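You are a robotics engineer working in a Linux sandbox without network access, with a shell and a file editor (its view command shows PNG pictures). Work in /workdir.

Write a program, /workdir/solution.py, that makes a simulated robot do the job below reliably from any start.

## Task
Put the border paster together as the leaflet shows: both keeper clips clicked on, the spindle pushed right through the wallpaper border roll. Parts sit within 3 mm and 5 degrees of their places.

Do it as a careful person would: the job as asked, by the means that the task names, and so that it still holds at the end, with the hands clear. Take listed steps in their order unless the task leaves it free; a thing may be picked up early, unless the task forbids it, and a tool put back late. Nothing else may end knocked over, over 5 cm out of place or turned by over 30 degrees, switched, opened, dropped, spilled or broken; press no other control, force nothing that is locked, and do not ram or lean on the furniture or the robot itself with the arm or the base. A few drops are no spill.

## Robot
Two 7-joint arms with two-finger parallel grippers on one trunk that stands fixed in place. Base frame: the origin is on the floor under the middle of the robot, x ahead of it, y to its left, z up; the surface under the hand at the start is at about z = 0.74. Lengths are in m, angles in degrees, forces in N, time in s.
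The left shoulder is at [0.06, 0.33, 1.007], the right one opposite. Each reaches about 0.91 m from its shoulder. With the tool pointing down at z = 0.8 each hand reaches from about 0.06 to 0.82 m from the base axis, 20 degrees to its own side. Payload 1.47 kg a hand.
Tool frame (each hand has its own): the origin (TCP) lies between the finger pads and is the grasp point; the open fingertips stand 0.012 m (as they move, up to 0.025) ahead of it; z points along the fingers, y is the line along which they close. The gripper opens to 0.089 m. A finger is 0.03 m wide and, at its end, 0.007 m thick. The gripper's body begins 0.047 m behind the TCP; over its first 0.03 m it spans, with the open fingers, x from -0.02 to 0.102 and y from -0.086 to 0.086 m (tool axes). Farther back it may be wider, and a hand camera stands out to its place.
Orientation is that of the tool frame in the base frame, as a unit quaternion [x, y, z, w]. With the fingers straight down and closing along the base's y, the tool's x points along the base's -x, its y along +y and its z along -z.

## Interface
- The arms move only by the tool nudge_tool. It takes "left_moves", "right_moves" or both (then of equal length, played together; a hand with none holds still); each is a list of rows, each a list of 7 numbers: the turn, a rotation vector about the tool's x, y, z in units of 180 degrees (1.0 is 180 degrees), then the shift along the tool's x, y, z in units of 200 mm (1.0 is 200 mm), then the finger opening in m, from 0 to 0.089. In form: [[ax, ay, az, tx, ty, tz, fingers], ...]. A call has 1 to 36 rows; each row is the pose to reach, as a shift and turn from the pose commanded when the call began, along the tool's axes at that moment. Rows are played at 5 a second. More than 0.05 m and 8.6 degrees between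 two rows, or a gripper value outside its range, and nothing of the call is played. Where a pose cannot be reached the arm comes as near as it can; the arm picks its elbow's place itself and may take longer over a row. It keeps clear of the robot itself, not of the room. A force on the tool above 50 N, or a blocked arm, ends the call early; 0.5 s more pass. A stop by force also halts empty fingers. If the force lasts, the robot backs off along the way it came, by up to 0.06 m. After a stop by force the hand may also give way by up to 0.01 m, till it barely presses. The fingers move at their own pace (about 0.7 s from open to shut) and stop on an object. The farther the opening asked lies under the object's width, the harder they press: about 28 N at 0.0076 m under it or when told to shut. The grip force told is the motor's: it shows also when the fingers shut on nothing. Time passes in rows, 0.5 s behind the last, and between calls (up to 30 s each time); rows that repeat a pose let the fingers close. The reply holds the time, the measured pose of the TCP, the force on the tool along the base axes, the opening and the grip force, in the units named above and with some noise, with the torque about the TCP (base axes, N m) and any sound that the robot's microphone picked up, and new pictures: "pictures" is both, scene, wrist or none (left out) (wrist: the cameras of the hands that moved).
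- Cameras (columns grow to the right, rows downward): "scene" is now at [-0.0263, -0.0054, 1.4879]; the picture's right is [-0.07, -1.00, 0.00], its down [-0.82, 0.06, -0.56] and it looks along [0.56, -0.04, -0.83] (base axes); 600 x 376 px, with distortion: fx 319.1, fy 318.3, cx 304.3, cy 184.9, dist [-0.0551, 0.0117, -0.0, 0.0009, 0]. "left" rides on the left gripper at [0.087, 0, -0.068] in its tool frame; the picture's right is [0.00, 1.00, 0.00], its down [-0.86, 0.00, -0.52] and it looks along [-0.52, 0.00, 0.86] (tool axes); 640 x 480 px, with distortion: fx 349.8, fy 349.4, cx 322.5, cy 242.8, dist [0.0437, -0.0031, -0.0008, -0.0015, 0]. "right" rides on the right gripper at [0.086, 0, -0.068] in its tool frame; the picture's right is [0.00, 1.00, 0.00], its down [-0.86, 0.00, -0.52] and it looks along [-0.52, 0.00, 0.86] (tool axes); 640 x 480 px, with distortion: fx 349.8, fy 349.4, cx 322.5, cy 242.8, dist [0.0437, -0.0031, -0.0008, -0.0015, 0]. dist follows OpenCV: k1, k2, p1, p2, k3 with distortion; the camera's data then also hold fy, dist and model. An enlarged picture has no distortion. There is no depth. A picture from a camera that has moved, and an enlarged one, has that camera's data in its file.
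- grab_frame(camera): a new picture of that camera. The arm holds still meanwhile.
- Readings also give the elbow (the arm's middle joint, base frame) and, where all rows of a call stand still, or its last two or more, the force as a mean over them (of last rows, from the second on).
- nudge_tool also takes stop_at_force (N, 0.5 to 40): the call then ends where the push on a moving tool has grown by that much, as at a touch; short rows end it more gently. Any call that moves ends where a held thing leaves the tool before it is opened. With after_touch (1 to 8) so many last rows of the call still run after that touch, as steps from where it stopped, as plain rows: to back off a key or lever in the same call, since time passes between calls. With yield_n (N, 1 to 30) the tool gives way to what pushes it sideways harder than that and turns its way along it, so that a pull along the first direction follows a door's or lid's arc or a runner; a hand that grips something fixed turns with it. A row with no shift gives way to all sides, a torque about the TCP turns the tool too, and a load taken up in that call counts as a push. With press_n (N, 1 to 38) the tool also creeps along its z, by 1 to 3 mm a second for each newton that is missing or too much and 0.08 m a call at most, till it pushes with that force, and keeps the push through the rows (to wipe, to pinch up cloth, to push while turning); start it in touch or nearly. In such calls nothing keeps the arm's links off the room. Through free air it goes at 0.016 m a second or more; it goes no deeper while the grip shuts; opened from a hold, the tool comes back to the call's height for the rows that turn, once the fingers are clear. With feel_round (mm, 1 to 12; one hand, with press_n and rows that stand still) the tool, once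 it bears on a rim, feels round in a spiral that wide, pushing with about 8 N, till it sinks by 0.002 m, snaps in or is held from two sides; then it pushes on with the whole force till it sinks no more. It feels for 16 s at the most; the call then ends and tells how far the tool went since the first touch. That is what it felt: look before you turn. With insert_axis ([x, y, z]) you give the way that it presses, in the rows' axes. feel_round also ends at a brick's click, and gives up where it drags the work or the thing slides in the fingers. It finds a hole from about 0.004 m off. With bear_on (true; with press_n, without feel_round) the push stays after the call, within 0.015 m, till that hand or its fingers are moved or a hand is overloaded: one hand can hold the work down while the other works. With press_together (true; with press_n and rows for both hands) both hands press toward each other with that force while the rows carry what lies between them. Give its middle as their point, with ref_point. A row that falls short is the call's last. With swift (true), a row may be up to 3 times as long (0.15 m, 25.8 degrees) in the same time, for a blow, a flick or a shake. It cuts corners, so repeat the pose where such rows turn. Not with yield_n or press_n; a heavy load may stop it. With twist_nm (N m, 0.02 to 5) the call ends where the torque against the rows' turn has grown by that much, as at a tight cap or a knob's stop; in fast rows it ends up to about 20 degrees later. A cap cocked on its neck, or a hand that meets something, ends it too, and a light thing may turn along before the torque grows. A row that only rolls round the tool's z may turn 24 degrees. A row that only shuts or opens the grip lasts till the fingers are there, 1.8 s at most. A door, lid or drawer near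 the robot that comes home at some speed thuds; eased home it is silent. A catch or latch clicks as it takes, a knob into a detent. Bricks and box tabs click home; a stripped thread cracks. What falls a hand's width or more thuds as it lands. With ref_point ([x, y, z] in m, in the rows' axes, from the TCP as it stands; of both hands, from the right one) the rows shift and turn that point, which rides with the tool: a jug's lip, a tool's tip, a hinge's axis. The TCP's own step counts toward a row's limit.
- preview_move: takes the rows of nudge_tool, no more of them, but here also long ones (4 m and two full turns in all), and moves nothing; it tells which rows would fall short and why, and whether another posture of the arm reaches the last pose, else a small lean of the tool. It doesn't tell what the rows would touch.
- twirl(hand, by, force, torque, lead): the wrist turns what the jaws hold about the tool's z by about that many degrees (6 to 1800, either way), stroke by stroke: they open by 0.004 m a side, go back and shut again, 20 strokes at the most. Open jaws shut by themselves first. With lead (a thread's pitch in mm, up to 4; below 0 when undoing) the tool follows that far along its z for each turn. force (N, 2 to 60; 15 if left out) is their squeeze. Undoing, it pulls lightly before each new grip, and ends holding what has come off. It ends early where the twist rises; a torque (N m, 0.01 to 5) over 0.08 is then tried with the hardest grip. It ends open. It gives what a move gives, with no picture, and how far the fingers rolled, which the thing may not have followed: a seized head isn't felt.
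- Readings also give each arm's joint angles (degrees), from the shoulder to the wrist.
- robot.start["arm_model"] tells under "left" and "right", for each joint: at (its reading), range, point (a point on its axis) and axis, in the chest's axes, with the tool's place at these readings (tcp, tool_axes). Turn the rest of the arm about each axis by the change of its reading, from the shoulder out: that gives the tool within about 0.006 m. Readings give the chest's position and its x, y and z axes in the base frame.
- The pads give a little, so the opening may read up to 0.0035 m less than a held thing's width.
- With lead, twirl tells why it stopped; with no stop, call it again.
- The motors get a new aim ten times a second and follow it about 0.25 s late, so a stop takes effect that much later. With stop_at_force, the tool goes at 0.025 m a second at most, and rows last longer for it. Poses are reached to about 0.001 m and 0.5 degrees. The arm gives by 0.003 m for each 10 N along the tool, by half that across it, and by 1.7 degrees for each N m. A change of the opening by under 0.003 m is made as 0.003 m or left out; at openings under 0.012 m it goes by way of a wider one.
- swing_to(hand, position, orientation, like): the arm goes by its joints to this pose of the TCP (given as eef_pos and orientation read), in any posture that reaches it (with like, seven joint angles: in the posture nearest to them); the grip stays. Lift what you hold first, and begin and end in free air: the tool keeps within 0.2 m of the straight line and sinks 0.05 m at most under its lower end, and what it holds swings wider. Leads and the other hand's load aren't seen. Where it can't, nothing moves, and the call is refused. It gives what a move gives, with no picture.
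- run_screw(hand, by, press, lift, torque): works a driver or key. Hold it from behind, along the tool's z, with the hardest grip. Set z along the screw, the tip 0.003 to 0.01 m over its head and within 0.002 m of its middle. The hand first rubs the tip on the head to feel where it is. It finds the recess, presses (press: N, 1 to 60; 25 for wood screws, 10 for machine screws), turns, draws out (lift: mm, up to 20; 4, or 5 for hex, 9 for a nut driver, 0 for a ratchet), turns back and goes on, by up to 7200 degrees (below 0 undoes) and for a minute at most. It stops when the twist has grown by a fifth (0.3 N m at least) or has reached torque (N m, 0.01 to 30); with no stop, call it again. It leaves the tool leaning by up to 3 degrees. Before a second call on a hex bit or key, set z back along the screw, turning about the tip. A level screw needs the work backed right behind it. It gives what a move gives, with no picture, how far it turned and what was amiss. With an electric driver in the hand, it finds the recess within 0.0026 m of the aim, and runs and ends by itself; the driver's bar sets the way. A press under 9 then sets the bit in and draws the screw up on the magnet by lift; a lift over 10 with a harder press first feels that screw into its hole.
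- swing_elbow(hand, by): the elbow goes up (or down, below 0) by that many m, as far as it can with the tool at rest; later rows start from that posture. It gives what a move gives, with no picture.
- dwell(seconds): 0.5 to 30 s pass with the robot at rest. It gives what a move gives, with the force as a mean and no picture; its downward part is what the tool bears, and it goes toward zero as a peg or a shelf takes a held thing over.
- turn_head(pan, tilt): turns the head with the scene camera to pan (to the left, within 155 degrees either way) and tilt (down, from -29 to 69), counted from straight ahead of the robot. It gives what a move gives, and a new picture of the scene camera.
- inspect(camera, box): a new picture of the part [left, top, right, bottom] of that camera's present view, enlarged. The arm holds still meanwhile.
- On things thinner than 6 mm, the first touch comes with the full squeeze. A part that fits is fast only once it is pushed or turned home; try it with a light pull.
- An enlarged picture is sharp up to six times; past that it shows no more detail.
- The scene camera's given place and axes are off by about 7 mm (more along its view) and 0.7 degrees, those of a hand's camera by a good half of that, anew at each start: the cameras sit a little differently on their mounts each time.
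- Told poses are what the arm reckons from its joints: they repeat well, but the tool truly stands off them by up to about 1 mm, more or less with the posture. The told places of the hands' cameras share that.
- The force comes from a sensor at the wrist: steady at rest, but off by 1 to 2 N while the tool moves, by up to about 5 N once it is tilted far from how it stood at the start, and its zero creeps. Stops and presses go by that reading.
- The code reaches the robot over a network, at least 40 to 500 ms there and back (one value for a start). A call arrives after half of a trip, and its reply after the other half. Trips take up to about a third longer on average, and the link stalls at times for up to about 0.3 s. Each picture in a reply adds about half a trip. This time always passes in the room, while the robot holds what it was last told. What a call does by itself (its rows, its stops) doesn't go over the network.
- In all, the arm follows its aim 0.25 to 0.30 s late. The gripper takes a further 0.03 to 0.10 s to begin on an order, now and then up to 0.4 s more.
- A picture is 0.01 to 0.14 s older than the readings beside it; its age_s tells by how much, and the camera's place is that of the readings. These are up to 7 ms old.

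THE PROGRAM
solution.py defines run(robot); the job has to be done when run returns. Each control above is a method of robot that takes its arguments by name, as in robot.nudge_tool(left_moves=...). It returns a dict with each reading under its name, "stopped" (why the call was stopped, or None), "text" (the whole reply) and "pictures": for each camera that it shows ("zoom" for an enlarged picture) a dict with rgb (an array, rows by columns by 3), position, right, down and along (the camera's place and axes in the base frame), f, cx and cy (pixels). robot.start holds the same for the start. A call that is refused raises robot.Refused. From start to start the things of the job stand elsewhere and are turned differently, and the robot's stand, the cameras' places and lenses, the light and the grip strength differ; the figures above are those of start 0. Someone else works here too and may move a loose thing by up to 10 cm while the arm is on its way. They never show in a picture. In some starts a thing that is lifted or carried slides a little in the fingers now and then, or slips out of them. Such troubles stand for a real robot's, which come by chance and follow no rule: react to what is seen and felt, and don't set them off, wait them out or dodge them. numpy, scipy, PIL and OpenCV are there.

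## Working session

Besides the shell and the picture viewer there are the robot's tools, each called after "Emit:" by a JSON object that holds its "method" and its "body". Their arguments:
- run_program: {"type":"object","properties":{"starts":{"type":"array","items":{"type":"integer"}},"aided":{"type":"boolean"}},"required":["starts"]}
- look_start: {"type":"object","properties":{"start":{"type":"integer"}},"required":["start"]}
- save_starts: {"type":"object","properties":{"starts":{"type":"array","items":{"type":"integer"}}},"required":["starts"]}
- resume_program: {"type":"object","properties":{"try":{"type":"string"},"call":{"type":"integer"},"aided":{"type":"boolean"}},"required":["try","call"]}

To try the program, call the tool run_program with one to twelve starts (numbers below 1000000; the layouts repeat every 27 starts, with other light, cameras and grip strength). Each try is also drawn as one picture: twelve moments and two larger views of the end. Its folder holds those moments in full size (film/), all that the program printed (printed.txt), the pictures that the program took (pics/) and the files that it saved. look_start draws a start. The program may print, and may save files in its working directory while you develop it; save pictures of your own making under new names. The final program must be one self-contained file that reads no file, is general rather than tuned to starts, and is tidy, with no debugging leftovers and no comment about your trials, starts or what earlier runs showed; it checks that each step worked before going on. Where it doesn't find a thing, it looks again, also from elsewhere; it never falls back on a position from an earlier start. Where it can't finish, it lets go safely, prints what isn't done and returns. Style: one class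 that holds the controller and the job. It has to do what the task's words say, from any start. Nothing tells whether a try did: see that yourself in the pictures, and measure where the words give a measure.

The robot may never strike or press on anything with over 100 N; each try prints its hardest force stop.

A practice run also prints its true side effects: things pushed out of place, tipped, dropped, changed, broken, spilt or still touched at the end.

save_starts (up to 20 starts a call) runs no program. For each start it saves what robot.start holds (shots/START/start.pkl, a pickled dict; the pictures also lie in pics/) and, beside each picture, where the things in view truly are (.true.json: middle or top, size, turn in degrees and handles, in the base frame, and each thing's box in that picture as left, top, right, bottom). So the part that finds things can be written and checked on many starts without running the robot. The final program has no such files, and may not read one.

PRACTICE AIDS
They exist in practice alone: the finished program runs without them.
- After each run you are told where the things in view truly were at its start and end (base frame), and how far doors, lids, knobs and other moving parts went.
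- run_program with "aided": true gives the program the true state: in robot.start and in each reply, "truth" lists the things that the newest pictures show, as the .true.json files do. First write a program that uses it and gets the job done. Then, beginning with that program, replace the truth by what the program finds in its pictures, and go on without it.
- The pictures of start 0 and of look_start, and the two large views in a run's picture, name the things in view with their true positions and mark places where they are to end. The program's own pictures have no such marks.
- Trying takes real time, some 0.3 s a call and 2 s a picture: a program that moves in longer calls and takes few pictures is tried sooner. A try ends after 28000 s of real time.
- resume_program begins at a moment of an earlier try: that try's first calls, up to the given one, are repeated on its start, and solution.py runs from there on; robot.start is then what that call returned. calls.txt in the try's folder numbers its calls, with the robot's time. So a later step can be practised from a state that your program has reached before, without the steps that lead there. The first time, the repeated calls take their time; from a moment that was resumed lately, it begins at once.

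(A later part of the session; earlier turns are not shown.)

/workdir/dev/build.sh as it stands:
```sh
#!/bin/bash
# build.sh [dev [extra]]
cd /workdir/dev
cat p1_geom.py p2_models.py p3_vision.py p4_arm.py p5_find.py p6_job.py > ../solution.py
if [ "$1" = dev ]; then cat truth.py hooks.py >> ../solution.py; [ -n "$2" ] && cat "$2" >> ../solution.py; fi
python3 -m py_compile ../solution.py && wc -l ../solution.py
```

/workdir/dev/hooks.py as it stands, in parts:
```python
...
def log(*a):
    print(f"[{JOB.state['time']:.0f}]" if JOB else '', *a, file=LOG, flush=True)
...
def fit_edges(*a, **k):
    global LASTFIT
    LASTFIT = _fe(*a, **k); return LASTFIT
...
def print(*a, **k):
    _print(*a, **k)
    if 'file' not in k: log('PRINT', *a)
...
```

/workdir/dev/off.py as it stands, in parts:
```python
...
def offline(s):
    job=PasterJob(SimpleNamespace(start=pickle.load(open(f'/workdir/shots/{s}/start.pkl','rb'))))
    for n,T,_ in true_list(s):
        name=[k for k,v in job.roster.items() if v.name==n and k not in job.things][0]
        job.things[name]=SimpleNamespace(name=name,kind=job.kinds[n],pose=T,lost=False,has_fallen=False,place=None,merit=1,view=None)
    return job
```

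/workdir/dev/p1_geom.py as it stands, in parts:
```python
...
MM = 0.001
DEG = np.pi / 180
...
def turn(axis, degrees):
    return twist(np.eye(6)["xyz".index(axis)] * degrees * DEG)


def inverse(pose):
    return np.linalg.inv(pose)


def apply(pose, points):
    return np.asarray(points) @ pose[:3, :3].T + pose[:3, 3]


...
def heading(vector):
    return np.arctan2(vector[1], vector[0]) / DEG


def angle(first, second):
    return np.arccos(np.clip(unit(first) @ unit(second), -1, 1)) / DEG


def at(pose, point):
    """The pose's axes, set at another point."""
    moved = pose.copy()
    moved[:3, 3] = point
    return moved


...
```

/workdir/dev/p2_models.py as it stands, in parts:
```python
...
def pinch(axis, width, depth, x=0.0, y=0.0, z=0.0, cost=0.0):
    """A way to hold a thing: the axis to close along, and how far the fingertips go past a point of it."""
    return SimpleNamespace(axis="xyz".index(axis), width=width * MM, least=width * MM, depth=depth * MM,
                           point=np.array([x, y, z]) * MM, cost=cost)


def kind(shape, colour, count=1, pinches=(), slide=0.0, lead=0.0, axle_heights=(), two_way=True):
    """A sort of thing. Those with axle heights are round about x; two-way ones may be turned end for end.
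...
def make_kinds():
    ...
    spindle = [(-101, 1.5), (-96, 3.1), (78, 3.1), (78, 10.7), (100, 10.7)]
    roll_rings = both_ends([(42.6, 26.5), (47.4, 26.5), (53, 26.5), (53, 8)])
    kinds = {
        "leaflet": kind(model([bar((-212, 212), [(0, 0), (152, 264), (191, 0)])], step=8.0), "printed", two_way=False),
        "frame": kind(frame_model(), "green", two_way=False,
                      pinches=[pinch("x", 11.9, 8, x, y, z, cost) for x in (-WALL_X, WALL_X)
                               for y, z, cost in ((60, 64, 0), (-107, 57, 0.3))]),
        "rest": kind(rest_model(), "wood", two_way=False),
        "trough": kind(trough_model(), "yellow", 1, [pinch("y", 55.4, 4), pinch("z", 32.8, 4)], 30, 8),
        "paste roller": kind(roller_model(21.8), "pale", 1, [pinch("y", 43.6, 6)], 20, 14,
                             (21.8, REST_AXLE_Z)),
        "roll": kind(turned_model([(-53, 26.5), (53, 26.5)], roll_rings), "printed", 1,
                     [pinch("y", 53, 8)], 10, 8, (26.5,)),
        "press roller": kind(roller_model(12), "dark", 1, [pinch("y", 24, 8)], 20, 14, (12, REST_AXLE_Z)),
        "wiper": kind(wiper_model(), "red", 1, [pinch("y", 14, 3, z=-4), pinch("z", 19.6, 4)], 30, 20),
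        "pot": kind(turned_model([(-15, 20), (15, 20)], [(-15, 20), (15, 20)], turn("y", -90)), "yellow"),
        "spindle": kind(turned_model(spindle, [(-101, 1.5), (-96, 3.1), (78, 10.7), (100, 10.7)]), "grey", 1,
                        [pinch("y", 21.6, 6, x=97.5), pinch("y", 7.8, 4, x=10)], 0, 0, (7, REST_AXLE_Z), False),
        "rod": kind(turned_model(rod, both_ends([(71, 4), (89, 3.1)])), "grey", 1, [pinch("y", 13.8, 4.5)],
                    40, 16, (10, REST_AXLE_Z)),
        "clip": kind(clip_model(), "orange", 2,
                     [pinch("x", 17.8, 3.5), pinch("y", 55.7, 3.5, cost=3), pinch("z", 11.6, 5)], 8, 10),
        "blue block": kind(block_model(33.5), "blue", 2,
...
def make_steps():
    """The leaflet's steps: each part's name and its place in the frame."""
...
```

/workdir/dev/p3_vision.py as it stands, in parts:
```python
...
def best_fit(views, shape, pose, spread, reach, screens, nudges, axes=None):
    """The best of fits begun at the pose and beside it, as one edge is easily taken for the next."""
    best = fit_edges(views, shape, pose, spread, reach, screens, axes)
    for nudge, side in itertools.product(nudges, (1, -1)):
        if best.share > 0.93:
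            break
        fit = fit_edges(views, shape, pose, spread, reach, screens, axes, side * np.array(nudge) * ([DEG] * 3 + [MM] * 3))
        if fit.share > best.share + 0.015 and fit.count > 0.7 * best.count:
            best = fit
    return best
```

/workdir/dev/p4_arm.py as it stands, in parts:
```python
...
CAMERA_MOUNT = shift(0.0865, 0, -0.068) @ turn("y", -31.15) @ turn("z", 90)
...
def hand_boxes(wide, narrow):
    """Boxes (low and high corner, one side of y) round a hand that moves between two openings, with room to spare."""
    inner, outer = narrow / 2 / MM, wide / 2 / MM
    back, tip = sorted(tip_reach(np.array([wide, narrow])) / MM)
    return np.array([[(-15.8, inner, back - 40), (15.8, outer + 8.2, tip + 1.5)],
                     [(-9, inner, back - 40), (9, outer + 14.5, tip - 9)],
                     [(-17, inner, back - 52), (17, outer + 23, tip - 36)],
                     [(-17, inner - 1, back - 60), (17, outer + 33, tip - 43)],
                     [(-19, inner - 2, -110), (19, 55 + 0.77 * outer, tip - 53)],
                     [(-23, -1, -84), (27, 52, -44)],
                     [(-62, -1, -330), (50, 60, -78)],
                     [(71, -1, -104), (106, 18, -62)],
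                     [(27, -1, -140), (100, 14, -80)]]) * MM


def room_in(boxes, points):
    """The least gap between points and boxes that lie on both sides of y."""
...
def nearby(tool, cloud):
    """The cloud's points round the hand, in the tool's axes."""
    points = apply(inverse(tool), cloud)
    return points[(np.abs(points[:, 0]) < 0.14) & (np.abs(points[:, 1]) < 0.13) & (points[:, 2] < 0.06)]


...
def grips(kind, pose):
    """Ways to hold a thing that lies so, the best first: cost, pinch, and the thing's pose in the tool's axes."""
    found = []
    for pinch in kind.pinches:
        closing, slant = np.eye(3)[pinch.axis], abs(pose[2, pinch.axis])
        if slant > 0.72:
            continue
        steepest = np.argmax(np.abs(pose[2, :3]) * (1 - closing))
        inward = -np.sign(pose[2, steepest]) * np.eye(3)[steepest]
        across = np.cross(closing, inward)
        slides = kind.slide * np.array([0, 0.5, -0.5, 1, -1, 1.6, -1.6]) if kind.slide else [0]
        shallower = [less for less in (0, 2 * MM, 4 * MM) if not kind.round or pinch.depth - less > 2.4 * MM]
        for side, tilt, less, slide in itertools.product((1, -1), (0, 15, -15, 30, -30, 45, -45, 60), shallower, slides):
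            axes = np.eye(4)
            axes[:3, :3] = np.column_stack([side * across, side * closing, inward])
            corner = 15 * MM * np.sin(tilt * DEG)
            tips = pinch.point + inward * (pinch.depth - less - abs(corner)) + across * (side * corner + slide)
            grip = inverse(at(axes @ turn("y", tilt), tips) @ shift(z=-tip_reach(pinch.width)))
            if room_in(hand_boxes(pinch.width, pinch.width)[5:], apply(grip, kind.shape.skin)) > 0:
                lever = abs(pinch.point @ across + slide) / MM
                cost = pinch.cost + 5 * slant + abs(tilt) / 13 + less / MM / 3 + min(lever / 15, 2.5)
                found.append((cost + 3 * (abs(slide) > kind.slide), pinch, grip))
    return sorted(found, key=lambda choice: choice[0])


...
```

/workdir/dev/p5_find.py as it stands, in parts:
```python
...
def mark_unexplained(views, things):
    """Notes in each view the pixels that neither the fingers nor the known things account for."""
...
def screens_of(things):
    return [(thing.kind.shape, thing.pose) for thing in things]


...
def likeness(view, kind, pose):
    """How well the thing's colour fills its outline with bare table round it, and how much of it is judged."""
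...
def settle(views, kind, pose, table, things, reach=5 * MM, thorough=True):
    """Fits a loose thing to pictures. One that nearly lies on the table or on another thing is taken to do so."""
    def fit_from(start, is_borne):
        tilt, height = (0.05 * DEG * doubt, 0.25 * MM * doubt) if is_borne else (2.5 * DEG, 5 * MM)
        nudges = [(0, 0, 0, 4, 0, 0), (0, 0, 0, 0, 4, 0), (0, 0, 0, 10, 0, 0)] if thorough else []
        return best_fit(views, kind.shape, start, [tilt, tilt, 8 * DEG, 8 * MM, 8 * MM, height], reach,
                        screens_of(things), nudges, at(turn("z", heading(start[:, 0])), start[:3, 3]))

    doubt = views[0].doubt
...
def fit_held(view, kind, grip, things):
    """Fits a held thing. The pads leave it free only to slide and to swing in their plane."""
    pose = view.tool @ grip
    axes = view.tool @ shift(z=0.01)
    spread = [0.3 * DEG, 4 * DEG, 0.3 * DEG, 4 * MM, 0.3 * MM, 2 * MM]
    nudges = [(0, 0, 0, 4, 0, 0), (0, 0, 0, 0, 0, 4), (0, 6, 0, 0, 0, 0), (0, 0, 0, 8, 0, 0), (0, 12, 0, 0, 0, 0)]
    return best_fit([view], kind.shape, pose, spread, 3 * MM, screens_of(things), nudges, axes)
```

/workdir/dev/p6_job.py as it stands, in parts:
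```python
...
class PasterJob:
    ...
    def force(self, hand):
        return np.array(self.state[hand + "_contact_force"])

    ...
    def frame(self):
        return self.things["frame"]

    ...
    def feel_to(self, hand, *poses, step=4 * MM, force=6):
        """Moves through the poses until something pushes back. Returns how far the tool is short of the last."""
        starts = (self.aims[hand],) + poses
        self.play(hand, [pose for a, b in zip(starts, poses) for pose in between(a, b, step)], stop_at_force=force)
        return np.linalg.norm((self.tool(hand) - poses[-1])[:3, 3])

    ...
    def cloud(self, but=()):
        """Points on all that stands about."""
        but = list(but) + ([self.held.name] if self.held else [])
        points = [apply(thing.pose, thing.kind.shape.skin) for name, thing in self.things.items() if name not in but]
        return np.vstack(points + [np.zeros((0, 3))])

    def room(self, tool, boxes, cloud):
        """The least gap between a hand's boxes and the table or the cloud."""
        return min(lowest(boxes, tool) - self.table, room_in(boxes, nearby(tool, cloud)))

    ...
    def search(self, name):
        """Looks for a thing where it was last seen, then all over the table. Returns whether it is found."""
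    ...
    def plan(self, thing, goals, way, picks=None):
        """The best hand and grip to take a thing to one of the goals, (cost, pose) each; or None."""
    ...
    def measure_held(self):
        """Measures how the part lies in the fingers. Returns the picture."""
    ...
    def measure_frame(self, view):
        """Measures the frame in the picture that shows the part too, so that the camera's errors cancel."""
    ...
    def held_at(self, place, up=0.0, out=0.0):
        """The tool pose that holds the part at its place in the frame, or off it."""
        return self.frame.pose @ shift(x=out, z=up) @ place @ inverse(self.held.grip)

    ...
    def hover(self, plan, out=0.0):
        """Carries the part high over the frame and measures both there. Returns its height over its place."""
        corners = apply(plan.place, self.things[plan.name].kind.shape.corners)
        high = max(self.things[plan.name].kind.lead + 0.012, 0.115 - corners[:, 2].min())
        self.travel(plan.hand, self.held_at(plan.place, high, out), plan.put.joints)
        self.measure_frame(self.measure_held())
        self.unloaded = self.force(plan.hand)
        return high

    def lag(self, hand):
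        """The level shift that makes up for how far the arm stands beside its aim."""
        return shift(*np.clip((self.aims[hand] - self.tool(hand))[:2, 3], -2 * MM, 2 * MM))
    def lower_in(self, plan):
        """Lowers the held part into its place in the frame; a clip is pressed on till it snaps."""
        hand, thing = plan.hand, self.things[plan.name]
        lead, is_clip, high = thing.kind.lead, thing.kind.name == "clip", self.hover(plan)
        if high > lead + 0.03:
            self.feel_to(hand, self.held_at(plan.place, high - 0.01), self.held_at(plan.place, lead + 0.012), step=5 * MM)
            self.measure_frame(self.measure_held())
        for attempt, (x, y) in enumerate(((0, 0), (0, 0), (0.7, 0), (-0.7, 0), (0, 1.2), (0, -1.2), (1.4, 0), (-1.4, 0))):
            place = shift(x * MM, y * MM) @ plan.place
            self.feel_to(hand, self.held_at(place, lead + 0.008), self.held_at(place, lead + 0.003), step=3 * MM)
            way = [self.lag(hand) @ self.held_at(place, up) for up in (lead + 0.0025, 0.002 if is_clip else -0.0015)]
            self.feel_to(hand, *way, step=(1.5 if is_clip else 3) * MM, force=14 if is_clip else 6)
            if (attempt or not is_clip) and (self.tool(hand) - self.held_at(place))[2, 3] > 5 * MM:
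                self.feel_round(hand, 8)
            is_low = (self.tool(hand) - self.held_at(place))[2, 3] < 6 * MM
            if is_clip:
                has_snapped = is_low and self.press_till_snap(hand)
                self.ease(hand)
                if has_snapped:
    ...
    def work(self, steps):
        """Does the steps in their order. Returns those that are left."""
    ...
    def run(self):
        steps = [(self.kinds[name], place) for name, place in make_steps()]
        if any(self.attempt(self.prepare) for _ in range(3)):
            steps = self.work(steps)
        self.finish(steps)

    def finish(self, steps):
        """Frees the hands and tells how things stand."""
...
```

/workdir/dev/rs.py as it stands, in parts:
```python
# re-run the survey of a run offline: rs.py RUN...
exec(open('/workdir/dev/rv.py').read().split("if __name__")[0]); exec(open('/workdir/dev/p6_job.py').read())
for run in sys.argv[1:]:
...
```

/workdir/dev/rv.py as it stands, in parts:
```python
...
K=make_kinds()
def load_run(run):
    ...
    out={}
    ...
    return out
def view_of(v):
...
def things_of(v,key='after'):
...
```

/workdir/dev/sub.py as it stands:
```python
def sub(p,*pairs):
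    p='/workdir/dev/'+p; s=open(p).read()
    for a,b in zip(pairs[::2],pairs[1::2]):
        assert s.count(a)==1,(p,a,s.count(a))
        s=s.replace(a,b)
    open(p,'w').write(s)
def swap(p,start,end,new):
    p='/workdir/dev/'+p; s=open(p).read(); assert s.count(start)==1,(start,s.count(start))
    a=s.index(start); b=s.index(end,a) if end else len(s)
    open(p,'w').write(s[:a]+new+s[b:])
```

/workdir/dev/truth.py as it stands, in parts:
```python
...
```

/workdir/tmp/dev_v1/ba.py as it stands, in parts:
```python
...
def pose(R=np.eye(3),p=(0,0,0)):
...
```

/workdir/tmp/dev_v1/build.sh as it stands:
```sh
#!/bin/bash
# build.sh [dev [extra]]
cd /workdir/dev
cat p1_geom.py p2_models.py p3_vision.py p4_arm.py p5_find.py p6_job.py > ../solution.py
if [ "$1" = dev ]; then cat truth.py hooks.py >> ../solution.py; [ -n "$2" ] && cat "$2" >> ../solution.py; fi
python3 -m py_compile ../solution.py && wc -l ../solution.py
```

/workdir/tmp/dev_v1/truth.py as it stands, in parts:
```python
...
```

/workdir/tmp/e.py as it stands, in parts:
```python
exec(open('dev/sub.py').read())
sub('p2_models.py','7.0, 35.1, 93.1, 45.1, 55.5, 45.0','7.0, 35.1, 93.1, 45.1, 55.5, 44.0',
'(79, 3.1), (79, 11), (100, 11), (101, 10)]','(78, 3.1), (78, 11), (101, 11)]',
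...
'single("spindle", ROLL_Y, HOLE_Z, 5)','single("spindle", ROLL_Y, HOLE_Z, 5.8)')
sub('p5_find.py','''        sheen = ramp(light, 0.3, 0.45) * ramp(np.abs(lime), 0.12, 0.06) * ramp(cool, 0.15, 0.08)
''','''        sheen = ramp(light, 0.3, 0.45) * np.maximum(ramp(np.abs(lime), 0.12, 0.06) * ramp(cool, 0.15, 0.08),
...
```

```bash
cd /workdir && cat dev/rv.py; cat dev/lib.py | head -40; python3 - <<'E'
import glob,re,collections
d=collections.defaultdict(list)
for f in sorted(glob.glob('runs/0[12]*/log.txt')):
    if int(f[5:8])<19: continue
    cur=None; first=False
    for l in open(f):
        m=re.search(r'STEP ([a-z ]+?)( \d)? #',l)
        if m: cur=m.group(1); first=True
        m=re.search(r'#(\d+) held ([\d.]+)/(\d+) slid (\[.*?\])',l)
        if m and first:
            d[cur].append((float(m.group(2)),int(m.group(3)),eval(m.group(4)),f[5:17].strip('/l')+'#'+m.group(1))); first=False
for k,v in d.items():
    print(k,len(v),'low',[(a,b,r) for a,b,c,r in sorted(v)[:4]], 'median',sorted(v)[len(v)//2][:2])
    print('    slid', [(c,r) for a,b,c,r in v if max(abs(c[0]),abs(c[1]))>2.5 or abs(c[2])>3])
E
```

```text
# helpers to reload a run's views
exec(open('/workdir/dev/lib.py').read())
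import glob
from PIL import Image
exec(open('/workdir/dev/truth.py').read())
K=make_kinds()
def load_run(run):
    d=glob.glob(f'/workdir/runs/{run:03d}_*')[0] if isinstance(run,int) else '/workdir/runs/'+run
    V=pickle.load(open(d+'/views.pkl','rb'))
    pics=[p for p in sorted(glob.glob(d+'/pics/*.png')) if not p.split('/')[-1].startswith('000') and 'scene' not in p]
    out={}
    for v,p in zip(V,pics):
        v['path']=p; out[v['n']]=v
    return out
def view_of(v):
    j=json.load(open(v['path'][:-4]+'.json')); j['rgb']=np.array(Image.open(v['path']).convert('RGB'))
    view=make_view(j,v['pose'],v['doubt'],v['tint'] if 'tint' in v else table_tint(dict(rgb=np.array(Image.open(v['path'].rsplit('/',1)[0]+'/000_'+v['hand']+'.png').convert('RGB'))))); view.tool=v['tool']
    view.screens=[(finger_model(v['g']),v['tool']),(link_model(v['g']),v['tool'])]
    return view
def things_of(v,key='after'):
    d=v.get(key) or v['before']
    return {n:SimpleNamespace(name=n,kind=K[k],pose=p,lost=l,place=pl or None) for n,(k,p,l,pl) in d.items()}
def draw(v,key='after',fx=1.0,flip=False):
    return overlay(view_of(v),[(t.kind.shape,t.pose) for t in things_of(v,key).values() if not t.lost and t.name!='leaflet'],fx,flip)
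if __name__=='__main__' and len(sys.argv)>2 and sys.argv[0].endswith('/rv.py'):
    V=load_run(int(sys.argv[1]) if sys.argv[1].isdigit() else sys.argv[1]); ims=[]
    for a in sys.argv[2:]:
        raw=a.endswith('r'); v=V[int(a.rstrip('r'))]
        im=view_of(v).rgb[:,:,::-1].copy() if raw else draw(v)
        cv2.putText(im,a,(5,20),0,0.6,(0,255,255),2); ims.append(im)
    grid(ims,min(2,len(ims)) if len(ims)<=4 else 3,'/workdir/tmp/v.png',1.0 if len(ims)<=4 else 0.8)
import pickle,time,sys,json
exec(''.join(open(f'/workdir/dev/{n}.py').read() for n in ('p1_geom','p2_models','p3_vision','p4_arm','p5_find')))
np.set_printoptions(precision=2,suppress=True,linewidth=200)
def overlay(view,items,fx=1,flip=True,screens=()):
    im=cv2.resize(view.rgb[:,:,::-1],None,fx=fx,fy=fx,interpolation=cv2.INTER_CUBIC)
    for k,(sh,T) in enumerate(items):
        P,_,_=seen_edges(view,sh,T,[o for j,o in enumerate(items) if j!=k]+list(screens))
        if len(P):
            for u,v in (project(view,P)[0]+0.5)*fx-0.5: cv2.circle(im,(int(u*16),int(v*16)),13,(255,0,255),-1,cv2.LINE_AA,4)
    return np.ascontiguousarray(im[::-1,::-1]) if flip else im
def grid(ims,cols,out,fx=1.0):
    ims=list(ims)
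    while len(ims)%cols: ims.append(ims[0]*0)
    g=np.vstack([np.hstack(ims[i:i+cols]) for i in range(0,len(ims),cols)])
    if fx!=1: g=cv2.resize(g,None,fx=fx,fy=fx,interpolation=cv2.INTER_CUBIC if fx>1 else cv2.INTER_AREA)
    cv2.imwrite(out,g)
def fmt(T):
    e=Rotation.from_matrix(T[:3,:3]).as_euler('ZYX',degrees=True); return f"p {T[:3,3]*1000} ypr {e}"
trough 22 low [(0.41, 304, '021_start116#51'), (0.6, 286, '022_start139#68'), (0.67, 319, '019_start83#48'), (0.7, 292, '022_start139#141')] median (0.8, 351)
    slid []
white block 37 low [(0.76, 229, '019_start83#90'), (0.83, 236, '020_start94#92'), (0.88, 245, '020_start100#259'), (0.88, 248, '021_start124#90')] median (0.96, 244)
    slid []
paste roller 17 low [(0.77, 251, '021_start111#122'), (0.82, 240, '019_start85#107'), (0.83, 223, '022_start135#152'), (0.84, 237, '019_start83#109')] median (0.87, 226)
    slid []
blue block 30 low [(0.78, 285, '019_start92#124'), (0.85, 286, '019_start92#142'), (0.88, 258, '021_start127#150'), (0.93, 284, '021_start127#132')] median (0.98, 286)
    slid []
press roller 15 low [(0.77, 191, '019_start85#161'), (0.79, 192, '021_start121#168'), (0.83, 171, '020_start89#193'), (0.83, 190, '021_start116#199')] median (0.87, 164)
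    slid []
clip 32 low [(0.9, 160, '019_start87#196'), (0.91, 158, '021_start127#222'), (0.91, 160, '019_start87#225'), (0.92, 159, '021_start124#183')] median (0.96, 162)
    slid []
wiper 14 low [(0.86, 319, '021_start111#262'), (0.88, 317, '019_start88#236'), (0.89, 312, '019_start92#283'), (0.9, 258, '021_start123#252')] median (0.92, 307)
    slid []
rod 13 low [(0.9, 148, '019_start87#315'), (0.9, 197, '019_start92#302'), (0.91, 195, '021_start124#279'), (0.92, 183, '019_start85#274')] median (0.94, 197)
    slid []
roll 14 low [(0.77, 186, '019_start87#345'), (0.85, 327, '021_start127#315'), (0.85, 375, '021_start124#321'), (0.88, 314, '019_start92#348')] median (0.9, 349)
    slid []
spindle 18 low [(0.67, 123, '019_start92#582'), (0.67, 123, '019_start92#513'), (0.67, 123, '019_start92#442'), (0.71, 123, '019_start92#369')] median (0.85, 118)
    slid []
```

```bash
cd /workdir && cat > tmp/ts.py <<'E'
import sys; sys.argv=['x']
exec(open('/workdir/dev/rv.py').read())
import re,collections
d=collections.defaultdict(list)
for run in sorted(glob.glob('/workdir/runs/019*')+glob.glob('/workdir/runs/021*')+glob.glob('/workdir/runs/022*')):
    run=run.split('/')[-1]
    try: V=load_run(run)
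    except Exception as e: continue
    ns=sorted(V)
    for a,b in zip(ns,ns[1:]):
        if V[b]['held'] and not V[a]['held'] and V[b]['held'][0]!='frame':
            name=V[b]['held'][0]; v=V[a]; T=things_of(v); t=T[name]; view=view_of(v)
            oth=[x for n,x in T.items() if n!=name and not x.lost]
            f=fit_edges([view],t.kind.shape,t.pose,[0.01*DEG]*3+[0.05*MM]*3,0.6*MM,screens_of(oth))
            mark_unexplained([view],oth); c,j=likeness(view,t.kind,t.pose)
            d[t.kind.name].append((round(f.share,2),round(float(c),2),f'{run[1:3]}_{run[9:]}#{a}'))
for k,v in d.items(): print(k,len(v),sorted(v)[:5],'median',sorted(v)[len(v)//2][:2])
E
python3 tmp/ts.py 2>&1 | sed 's/np.float64//g'
```

```text
trough 16 [((0.5), 0.69, '21_116#44'), ((0.66), 0.93, '22_139#61'), ((0.71), 0.83, '19_83#40'), ((0.73), 0.92, '22_139#134'), ((0.75), 0.84, '19_87#36')] median ((0.84), 0.65)
white block 35 [((0.63), 0.91, '21_111#74'), ((0.78), 0.37, '22_141#106'), ((0.82), 0.54, '22_141#241'), ((0.82), 0.97, '21_124#83'), ((0.86), 0.18, '22_141#224')] median ((0.92), 0.93)
paste roller 15 [((0.68), 0.86, '19_87#95'), ((0.71), 0.94, '22_137#103'), ((0.72), 0.95, '21_127#104'), ((0.76), 0.93, '22_139#226'), ((0.81), 0.9, '21_121#103')] median ((0.84), 0.85)
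blue block 32 [((0.87), 0.87, '19_92#117'), ((0.87), 0.89, '21_121#125'), ((0.88), 0.9, '22_141#315'), ((0.88), 0.92, '19_83#123'), ((0.9), 0.89, '19_87#134')] median ((0.95), 0.89)
press roller 14 [((0.78), 0.84, '21_116#191'), ((0.81), 0.76, '22_139#335'), ((0.83), 0.83, '19_88#158'), ((0.84), 0.79, '19_83#175'), ((0.86), 0.83, '21_111#173')] median ((0.87), 0.83)
clip 40 [((0.74), 0.87, '22_135#310'), ((0.81), 0.86, '19_87#189'), ((0.86), 0.86, '21_111#196'), ((0.88), 0.8, '21_124#176'), ((0.88), 0.94, '21_116#210')] median ((0.97), 0.88)
wiper 15 [((0.79), 0.92, '22_141#424'), ((0.8), 0.83, '19_87#254'), ((0.83), 0.93, '21_121#234'), ((0.87), 0.95, '22_135#435'), ((0.9), 0.87, '19_85#243')] median ((0.93), 0.96)
rod 14 [((0.67), 0.74, '21_127#288'), ((0.69), 0.69, '22_135#472'), ((0.71), 0.67, '21_116#302'), ((0.71), 0.82, '22_141#459'), ((0.75), 0.85, '19_87#292')] median ((0.82), 0.75)
roll 13 [((0.71), 0.89, '19_83#292'), ((0.72), 0.87, '19_92#340'), ((0.77), 0.92, '21_121#279'), ((0.78), 0.92, '21_124#315'), ((0.78), 0.93, '21_111#307')] median ((0.8), 0.78)
spindle 26 [((0.57), 0.82, '19_92#505'), ((0.58), 0.77, '19_88#304'), ((0.6), 0.63, '21_127#273'), ((0.61), 0.91, '19_92#434'), ((0.67), 0.92, '19_92#574')] median ((0.79), 0.87)
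```

```bash
cd /workdir && python3 - <<'E'
exec(open('/workdir/dev/sub.py').read())
swap('p3_vision.py', '    for nudge, side in itertools.product(nudges, (1, -1)):\n        if best.share > 0.93:', None, '''    for nudge, side in itertools.product(nudges, (1, -1)):
        least_gain = max(0.015, 0.012 * (max(nudge[3:]) - 9))
        if best.share + least_gain < 0.945:
            fit = fit_edges(views, shape, pose, spread, reach, screens, axes, side * np.array(nudge) * ([DEG] * 3 + [MM] * 3))
            if fit.share > best.share + least_gain and fit.count > 0.7 * best.count:
                best = fit
    return best
''')
sub('p5_find.py', '''        nudges = [(0, 0, 0, 4, 0, 0), (0, 0, 0, 0, 4, 0), (0, 0, 0, 10, 0, 0)] if thorough else []
        return best_fit(views, kind.shape, start, [tilt, tilt, 8 * DEG, 8 * MM, 8 * MM, height], reach,
                        screens_of(things), nudges, at(turn("z", heading(start[:, 0])), start[:3, 3]))
''', '''        nudges = [(0, 0, 0, x, y, 0) for x, y in ((4, 0), (0, 4), (10, 0), (17, 0), (24, 0))
                  if thorough and x * MM < kind.shape.radius / 2 + 2 * MM]
        return best_fit(views, kind.shape, start, [tilt, tilt, 8 * DEG, 8 * MM, 8 * MM, height], reach,
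                        screens_of(things), nudges, at(turn("z", heading(start[:, 0])), start[:3, 3]))
''', '''    nudges = [(0, 0, 0, 4, 0, 0), (0, 0, 0, 0, 0, 4), (0, 6, 0, 0, 0, 0), (0, 0, 0, 8, 0, 0), (0, 12, 0, 0, 0, 0)]
''', '''    nudges = [(0, swing, 0, x, 0, z) for swing, x, z in ((0, 4, 0), (0, 0, 4), (6, 0, 0), (0, 8, 0), (12, 0, 0), (0, 14, 0), (0, 20, 0))]
''')
sub('p4_arm.py', '[(71, -1, -104), (106, 18, -62)]', '[(71, -1, -104), (106, 22, -61)]', 'min(lever / 15, 2.5)', 'min(lever / 12, 2.5)')
sub('p2_models.py', 'pinch("z", 19.6, 4)', 'pinch("z", 19.6, 5.3)')
sub('p6_job.py', '''        self.measure_frame(self.measure_held())
        self.unloaded = self.force(plan.hand)
        return high
''', '''        self.measure_frame(self.measure_held())
        self.unloaded = self.force(plan.hand)
        if self.room(self.held_at(plan.place), hand_boxes(plan.pinch.width + plan.put.gap, plan.pinch.width), self.cloud()) < -2 * MM:
            raise RuntimeError(f"the {plan.name} lies in the fingers so that the hand would strike the frame")
        return high
''', '''            self.feel_to(hand, self.held_at(place, lead + 0.008), self.held_at(place, lead + 0.003), step=3 * MM)
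''', '''            if self.feel_to(hand, self.held_at(place, lead + 0.008), self.held_at(place, lead + 0.003), step=3 * MM) > 8 * MM:
                break
''', '''            steps = self.work(steps)
        self.finish(steps)
''', '''            # The wiper and the rod only lie in their slots, so they are checked once more at the end.
            steps = self.work(steps) or self.work([step for step in steps if step[0].name in ("wiper", "rod")])
        self.finish(steps)
''')
E
cat > tmp/t116.py <<'E'
import sys; sys.argv=['x']
exec(open('/workdir/dev/rv.py').read())
V=load_run('021_start116')
for n in (41,44):
    v=V[n]; T=things_of(v); t=T['trough']; view=view_of(v); oth=[x for k,x in T.items() if k!='trough' and not x.lost]
    f=settle([view],t.kind,t.pose,v['table'],oth,4*MM); print(n,f.share,f.count,(inverse(t.pose)@f.pose)[:3,3]/MM)
v=V[51]; T=things_of(v,'before'); view=view_of(v)
f=fit_held(view,K['trough'],v['held'][1],[x for k,x in T.items() if k!='trough' and not x.lost]); print(f.share,f.count,(inverse(view.tool)@f.pose-v['held'][1])[:3,3]/MM)
print({k:round(x.shape.radius*1000) for k,x in K.items()})
E
python3 tmp/t116.py; cat dev/dry.py
```

```text
41 0.8480057637653011 332 [-21.04  -0.04  -0.1 ]
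44 0.9637457529357327 380 [-17.32  -0.02  -0.46]
0.8310161987582824 364 [16.74  0.27  0.87]
{'leaflet': 371, 'frame': 152, 'rest': 146, 'trough': 72, 'paste roller': 91, 'roll': 59, 'press roller': 91, 'wiper': 89, 'pot': 25, 'spindle': 101, 'rod': 89, 'clip': 30, 'blue block': 25, 'white block': 22}
exec(open('/workdir/dev/off.py').read())
class Dry(PasterJob):
    def search(s,name):
        if name in s.things: s.things[name].lost=False
        return name in s.things
    def _x(s,name):
        if name in s.things: s.things[name].lost=False
    def fit_part(s,t,place):
        p=s.plan_fitting(t,place); s.set_place(t,p.place); s.active=p.hand
        if p.cost>3.5 or t.name=='spindle': s.out.append(f"{t.name}:{p.hand[0]}{p.cost:.1f}")
    def check_fitted(s,t): pass
    def set_aside(s,t,pose): s.out.append(f"ASIDE({t.name} {((pose-t.pose)[:3,3]*1000).round().astype(int).tolist()})"); t.pose=pose
    def drag_frame(s,steps):
        pinch,path=s.choose_drag(steps); new=s.frame.pose@path[-1]
        s.out.append(f"DRAG({steps[0][0].name} {((new-s.frame.pose)[:2,3]*1000).round().astype(int).tolist()} {heading(path[-1][:,0]):.0f})"); s.move_frame_to(new)
def dry(n):
    job=offline(n); job.__class__=Dry; job.out=[]; t0=time.time()
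    if 'leaflet' not in job.things:
        job.out.append('noleaflet')
    job.worktop=ConvexHull(np.vstack([apply(t.pose,t.kind.shape.corners)[:,:2] for t in job.things.values()])).equations
    miss=[k for k in job.unfound() if k not in('pot','leaflet')]
    steps=[(job.kinds[k],p) for k,p in make_steps()]; tries=0; yaw=heading(job.frame.pose[:,0])
    while steps:
        try:
            tries+=1
            if tries>6: raise RuntimeError('loops')
            if job.advance(steps): steps,tries=steps[1:],0
        except RuntimeError as e:
            job.out.append(f'FAIL[{e}]'); k,p=steps[0]; steps,tries=steps[1:],0
            for t in job.loose():
                if t.kind is k: job.set_place(t,p); break
    print(n,f'yaw{yaw:.0f}',miss or '',*job.out,f'{time.time()-t0:.0f}s',flush=True)
for a in sys.argv[1:]: dry(int(a))
```

```bash
cd /workdir && ls shots | tr '\n' ' '; cat dev/off.py | head -30; sed -i 's/if p.cost>3.5 or t.name==.spindle.: s.out.append(f"{t.name}:{p.hand\[0\]}{p.cost:.1f}")/if p.cost>3.5 or t.name in ("spindle","trough"): s.out.append(f"{t.name}:{p.hand[0]}{p.cost:.1f}\/{angle(p.pick.tool[:3,2],np.array([0,0,-1.])):.0f}")/' dev/dry.py; (timeout 560 python3 dev/dry.py 0 1 2 3 4 5 6 7 8 9 > tmp/d1.txt 2>&1 & timeout 560 python3 dev/dry.py 10 11 12 13 14 15 16 17 18 19 > tmp/d2.txt 2>&1; wait); cat tmp/d1.txt tmp/d2.txt
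```

```text
0 1 10 11 12 13 14 15 16 17 18 19 2 3 4 5 6 7 8 9 # offline harness: a job with true poses and no robot
import pickle,time,sys,json,glob
exec(''.join(open(f'/workdir/dev/{n}.py').read() for n in ('p1_geom','p2_models','p3_vision','p4_arm','p5_find','p6_job','truth')))
np.set_printoptions(precision=2,suppress=True,linewidth=200)
def true_list(s):
    seen={}
    for f in glob.glob(f'/workdir/shots/{s}/pics/000_*.true.json'):
        j=json.load(open(f)); j=j['things'] if isinstance(j,dict) else j
        for t in j: seen[(t['name'],tuple(np.round(t.get('centre',[0]),2)))]=t
    return true_poses(list(seen.values()))
def offline(s):
    job=PasterJob(SimpleNamespace(start=pickle.load(open(f'/workdir/shots/{s}/start.pkl','rb'))))
    for n,T,_ in true_list(s):
        name=[k for k,v in job.roster.items() if v.name==n and k not in job.things][0]
        job.things[name]=SimpleNamespace(name=name,kind=job.kinds[n],pose=T,lost=False,has_fallen=False,place=None,merit=1,view=None)
    return job
0 yaw-90  trough:r1.2/0 ASIDE(spindle [-185, -40, 0]) spindle:r2.5/0 30s
1 yaw-89  trough:l1.2/0 spindle:r3.7/12 17s
2 yaw-90  trough:r1.2/0 ASIDE(blue block 1 [138, -310, 0]) wiper:r3.6/0 spindle:r2.5/0 55s
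3 yaw179  trough:r1.2/0 ASIDE(spindle [-187, 32, 0]) spindle:r2.5/0 21s
4 yaw-103  noleaflet trough:r1.4/0 spindle:r2.5/0 15s
5 yaw15  trough:l1.2/0 ASIDE(spindle [-181, 58, 0]) DRAG(roll [-4, -14] 15) spindle:l3.8/0 27s
6 yaw-95 ['rest'] noleaflet trough:r1.6/0 wiper:r4.5/0 ASIDE(spindle [-193, -137, -25]) ASIDE(rod [-74, -45, -3]) rod:r4.5/15 DRAG(roll [-28, -9] -30) spindle:r3.2/0 51s
7 yaw-90  noleaflet trough:l1.2/0 ASIDE(spindle [-189, -27, 0]) spindle:r3.2/0 18s
8 yaw-90  noleaflet trough:l1.2/0 spindle:r2.5/0 16s
9 yaw89  noleaflet trough:l1.2/0 DRAG(roll [-18, -23] 30) spindle:r2.5/0 17s
10 yaw0  trough:l1.2/0 blue block 1:l9.5/45 ASIDE(spindle [-189, 5, 0]) DRAG(roll [-11, -27] 30) spindle:l2.9/0 48s
11 yaw-1  trough:r1.2/0 ASIDE(wiper [-113, -144, 0]) DRAG(roll [-12, -27] 30) spindle:l4.8/0 41s
12 yaw78  trough:l1.2/0 DRAG(roll [-29, -32] 45) spindle:r3.7/12 22s
13 yaw-84  trough:r1.2/0 spindle:r2.5/0 22s
14 yaw96  trough:l1.2/0 ASIDE(spindle [-185, -41, 0]) rod:l5.6/19 DRAG(roll [14, -6] 15) spindle:r2.5/0 25s
15 yaw90  trough:l1.2/0 wiper:l6.0/0 ASIDE(spindle [-190, -1, 0]) DRAG(roll [-18, -23] 30) spindle:r3.2/0 24s
16 yaw102  trough:l1.2/0 clip 2:r3.6/15 wiper:r4.3/0 ASIDE(spindle [-182, -56, 0]) DRAG(roll [-39, 13] 15) spindle:r2.5/0 19s
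17 yaw-92  noleaflet trough:r1.8/0 ASIDE(spindle [-191, -2, 0]) DRAG(roll [-13, 8] 15) spindle:r2.5/0 20s
18 yaw87  noleaflet trough:l1.2/0 ASIDE(spindle [-189, -10, 0]) DRAG(roll [27, -13] 30) spindle:r2.5/0 17s
19 yaw174  trough:l1.2/0 ASIDE(spindle [-184, 48, 0]) spindle:r2.7/0 20s
```

```bash
cd /workdir && cat > tmp/tg.py <<'E'
exec(open('/workdir/dev/off.py').read())
job=offline(0); k=job.kinds['trough']; place=make_steps()[0][1]; pose=job.frame.pose@place
cloud=apply(job.frame.pose,job.frame.kind.shape.skin)
for cost,pinch,grip in grips(k,pose)[:16]:
    tool=pose@inverse(grip); b=hand_boxes(pinch.width+0.008,pinch.width); pts=nearby(tool,cloud)
    cam=(inverse(job.frame.pose)@tool@CAMERA_MOUNT)[:3,3]/MM
    print(round(cost,2),'tilt',round(angle(tool[:3,2],np.array([0,0,-1.]))),'cam',cam.round(),[round(room_in(b[i:i+1],pts)/MM,1) for i in range(len(b))])
E
python3 tmp/tg.py | sed 's/np.float64//g'
```

```text
0.0 tilt 0 cam [-86. -35. 109.] [(11.5), (21.0), (19.1), (19.1), (28.0), (40.0), (17.6), (0.6), (19.6)]
0.0 tilt 0 cam [ 86. -35. 109.] [(11.5), (21.0), (19.1), (19.1), (28.0), (40.0), (17.6), (0.6), (19.6)]
0.67 tilt 0 cam [-86. -35. 111.] [(13.5), (21.0), (19.1), (20.0), (29.6), (42.0), (19.6), (2.6), (21.6)]
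0.67 tilt 0 cam [ 86. -35. 111.] [(13.5), (21.0), (19.1), (20.0), (29.6), (42.0), (19.6), (2.6), (21.6)]
1.15 tilt 15 cam [-64. -35. 133.] [(9.4), (19.1), (17.6), (16.2), (21.3), (31.2), (2.3), (25.7), (44.7)]
1.15 tilt 15 cam [-103.  -35.   88.] [(9.7), (19.3), (17.6), (16.2), (21.3), (28.4), (6.5), (1.8), (4.6)]
1.15 tilt 15 cam [ 64. -35. 133.] [(9.7), (19.3), (17.6), (16.2), (21.3), (31.2), (2.3), (25.7), (44.7)]
1.15 tilt 15 cam [103. -35.  88.] [(9.4), (19.1), (17.6), (16.2), (21.3), (28.4), (6.5), (1.8), (4.7)]
1.25 tilt 0 cam [-101.  -35.  109.] [(4.4), (14.9), (15.4), (17.6), (27.6), (30.1), (17.6), (5.5), (19.6)]
1.25 tilt 0 cam [-71. -35. 109.] [(4.4), (14.9), (15.4), (17.6), (27.6), (34.0), (17.6), (0.6), (19.6)]
1.25 tilt 0 cam [ 71. -35. 109.] [(4.4), (14.9), (15.4), (17.6), (27.6), (34.1), (17.6), (0.6), (19.6)]
1.25 tilt 0 cam [101. -35. 109.] [(4.4), (14.9), (15.4), (17.6), (27.6), (30.0), (17.6), (5.5), (19.6)]
1.33 tilt 0 cam [-86. -35. 113.] [(14.2), (21.0), (19.1), (22.0), (31.6), (44.0), (21.6), (4.6), (23.6)]
1.33 tilt 0 cam [ 86. -35. 113.] [(14.2), (21.0), (19.1), (22.0), (31.6), (44.0), (21.6), (4.6), (23.6)]
1.82 tilt 15 cam [-64. -35. 135.] [(11.4), (21.0), (17.8), (16.7), (23.2), (32.9), (4.3), (27.6), (46.6)]
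1.82 tilt 15 cam [-103.  -35.   90.] [(11.3), (20.7), (17.8), (16.7), (23.2), (28.9), (7.0), (1.9), (6.3)]
```

```bash
cd /workdir && python3 - <<'E'
exec(open('/workdir/dev/sub.py').read())
sub('p2_models.py', 'pinch("y", 55.4, 4)', 'pinch("y", 55.4, 0.5)')
E
python3 tmp/tg.py | sed 's/np.float64//g' | head -3; dev/build.sh dev
```

```text
0.0 tilt 0 cam [-86. -35. 113.] [(14.2), (21.0), (19.1), (21.5), (31.1), (43.5), (21.1), (4.1), (23.1)]
0.0 tilt 0 cam [ 86. -35. 113.] [(14.2), (21.0), (19.1), (21.5), (31.1), (43.5), (21.1), (4.1), (23.1)]
0.67 tilt 0 cam [-86. -35. 115.] [(14.2), (21.0), (19.1), (23.5), (33.1), (45.1), (23.1), (6.1), (25.1)]
2308 ../solution.py
```

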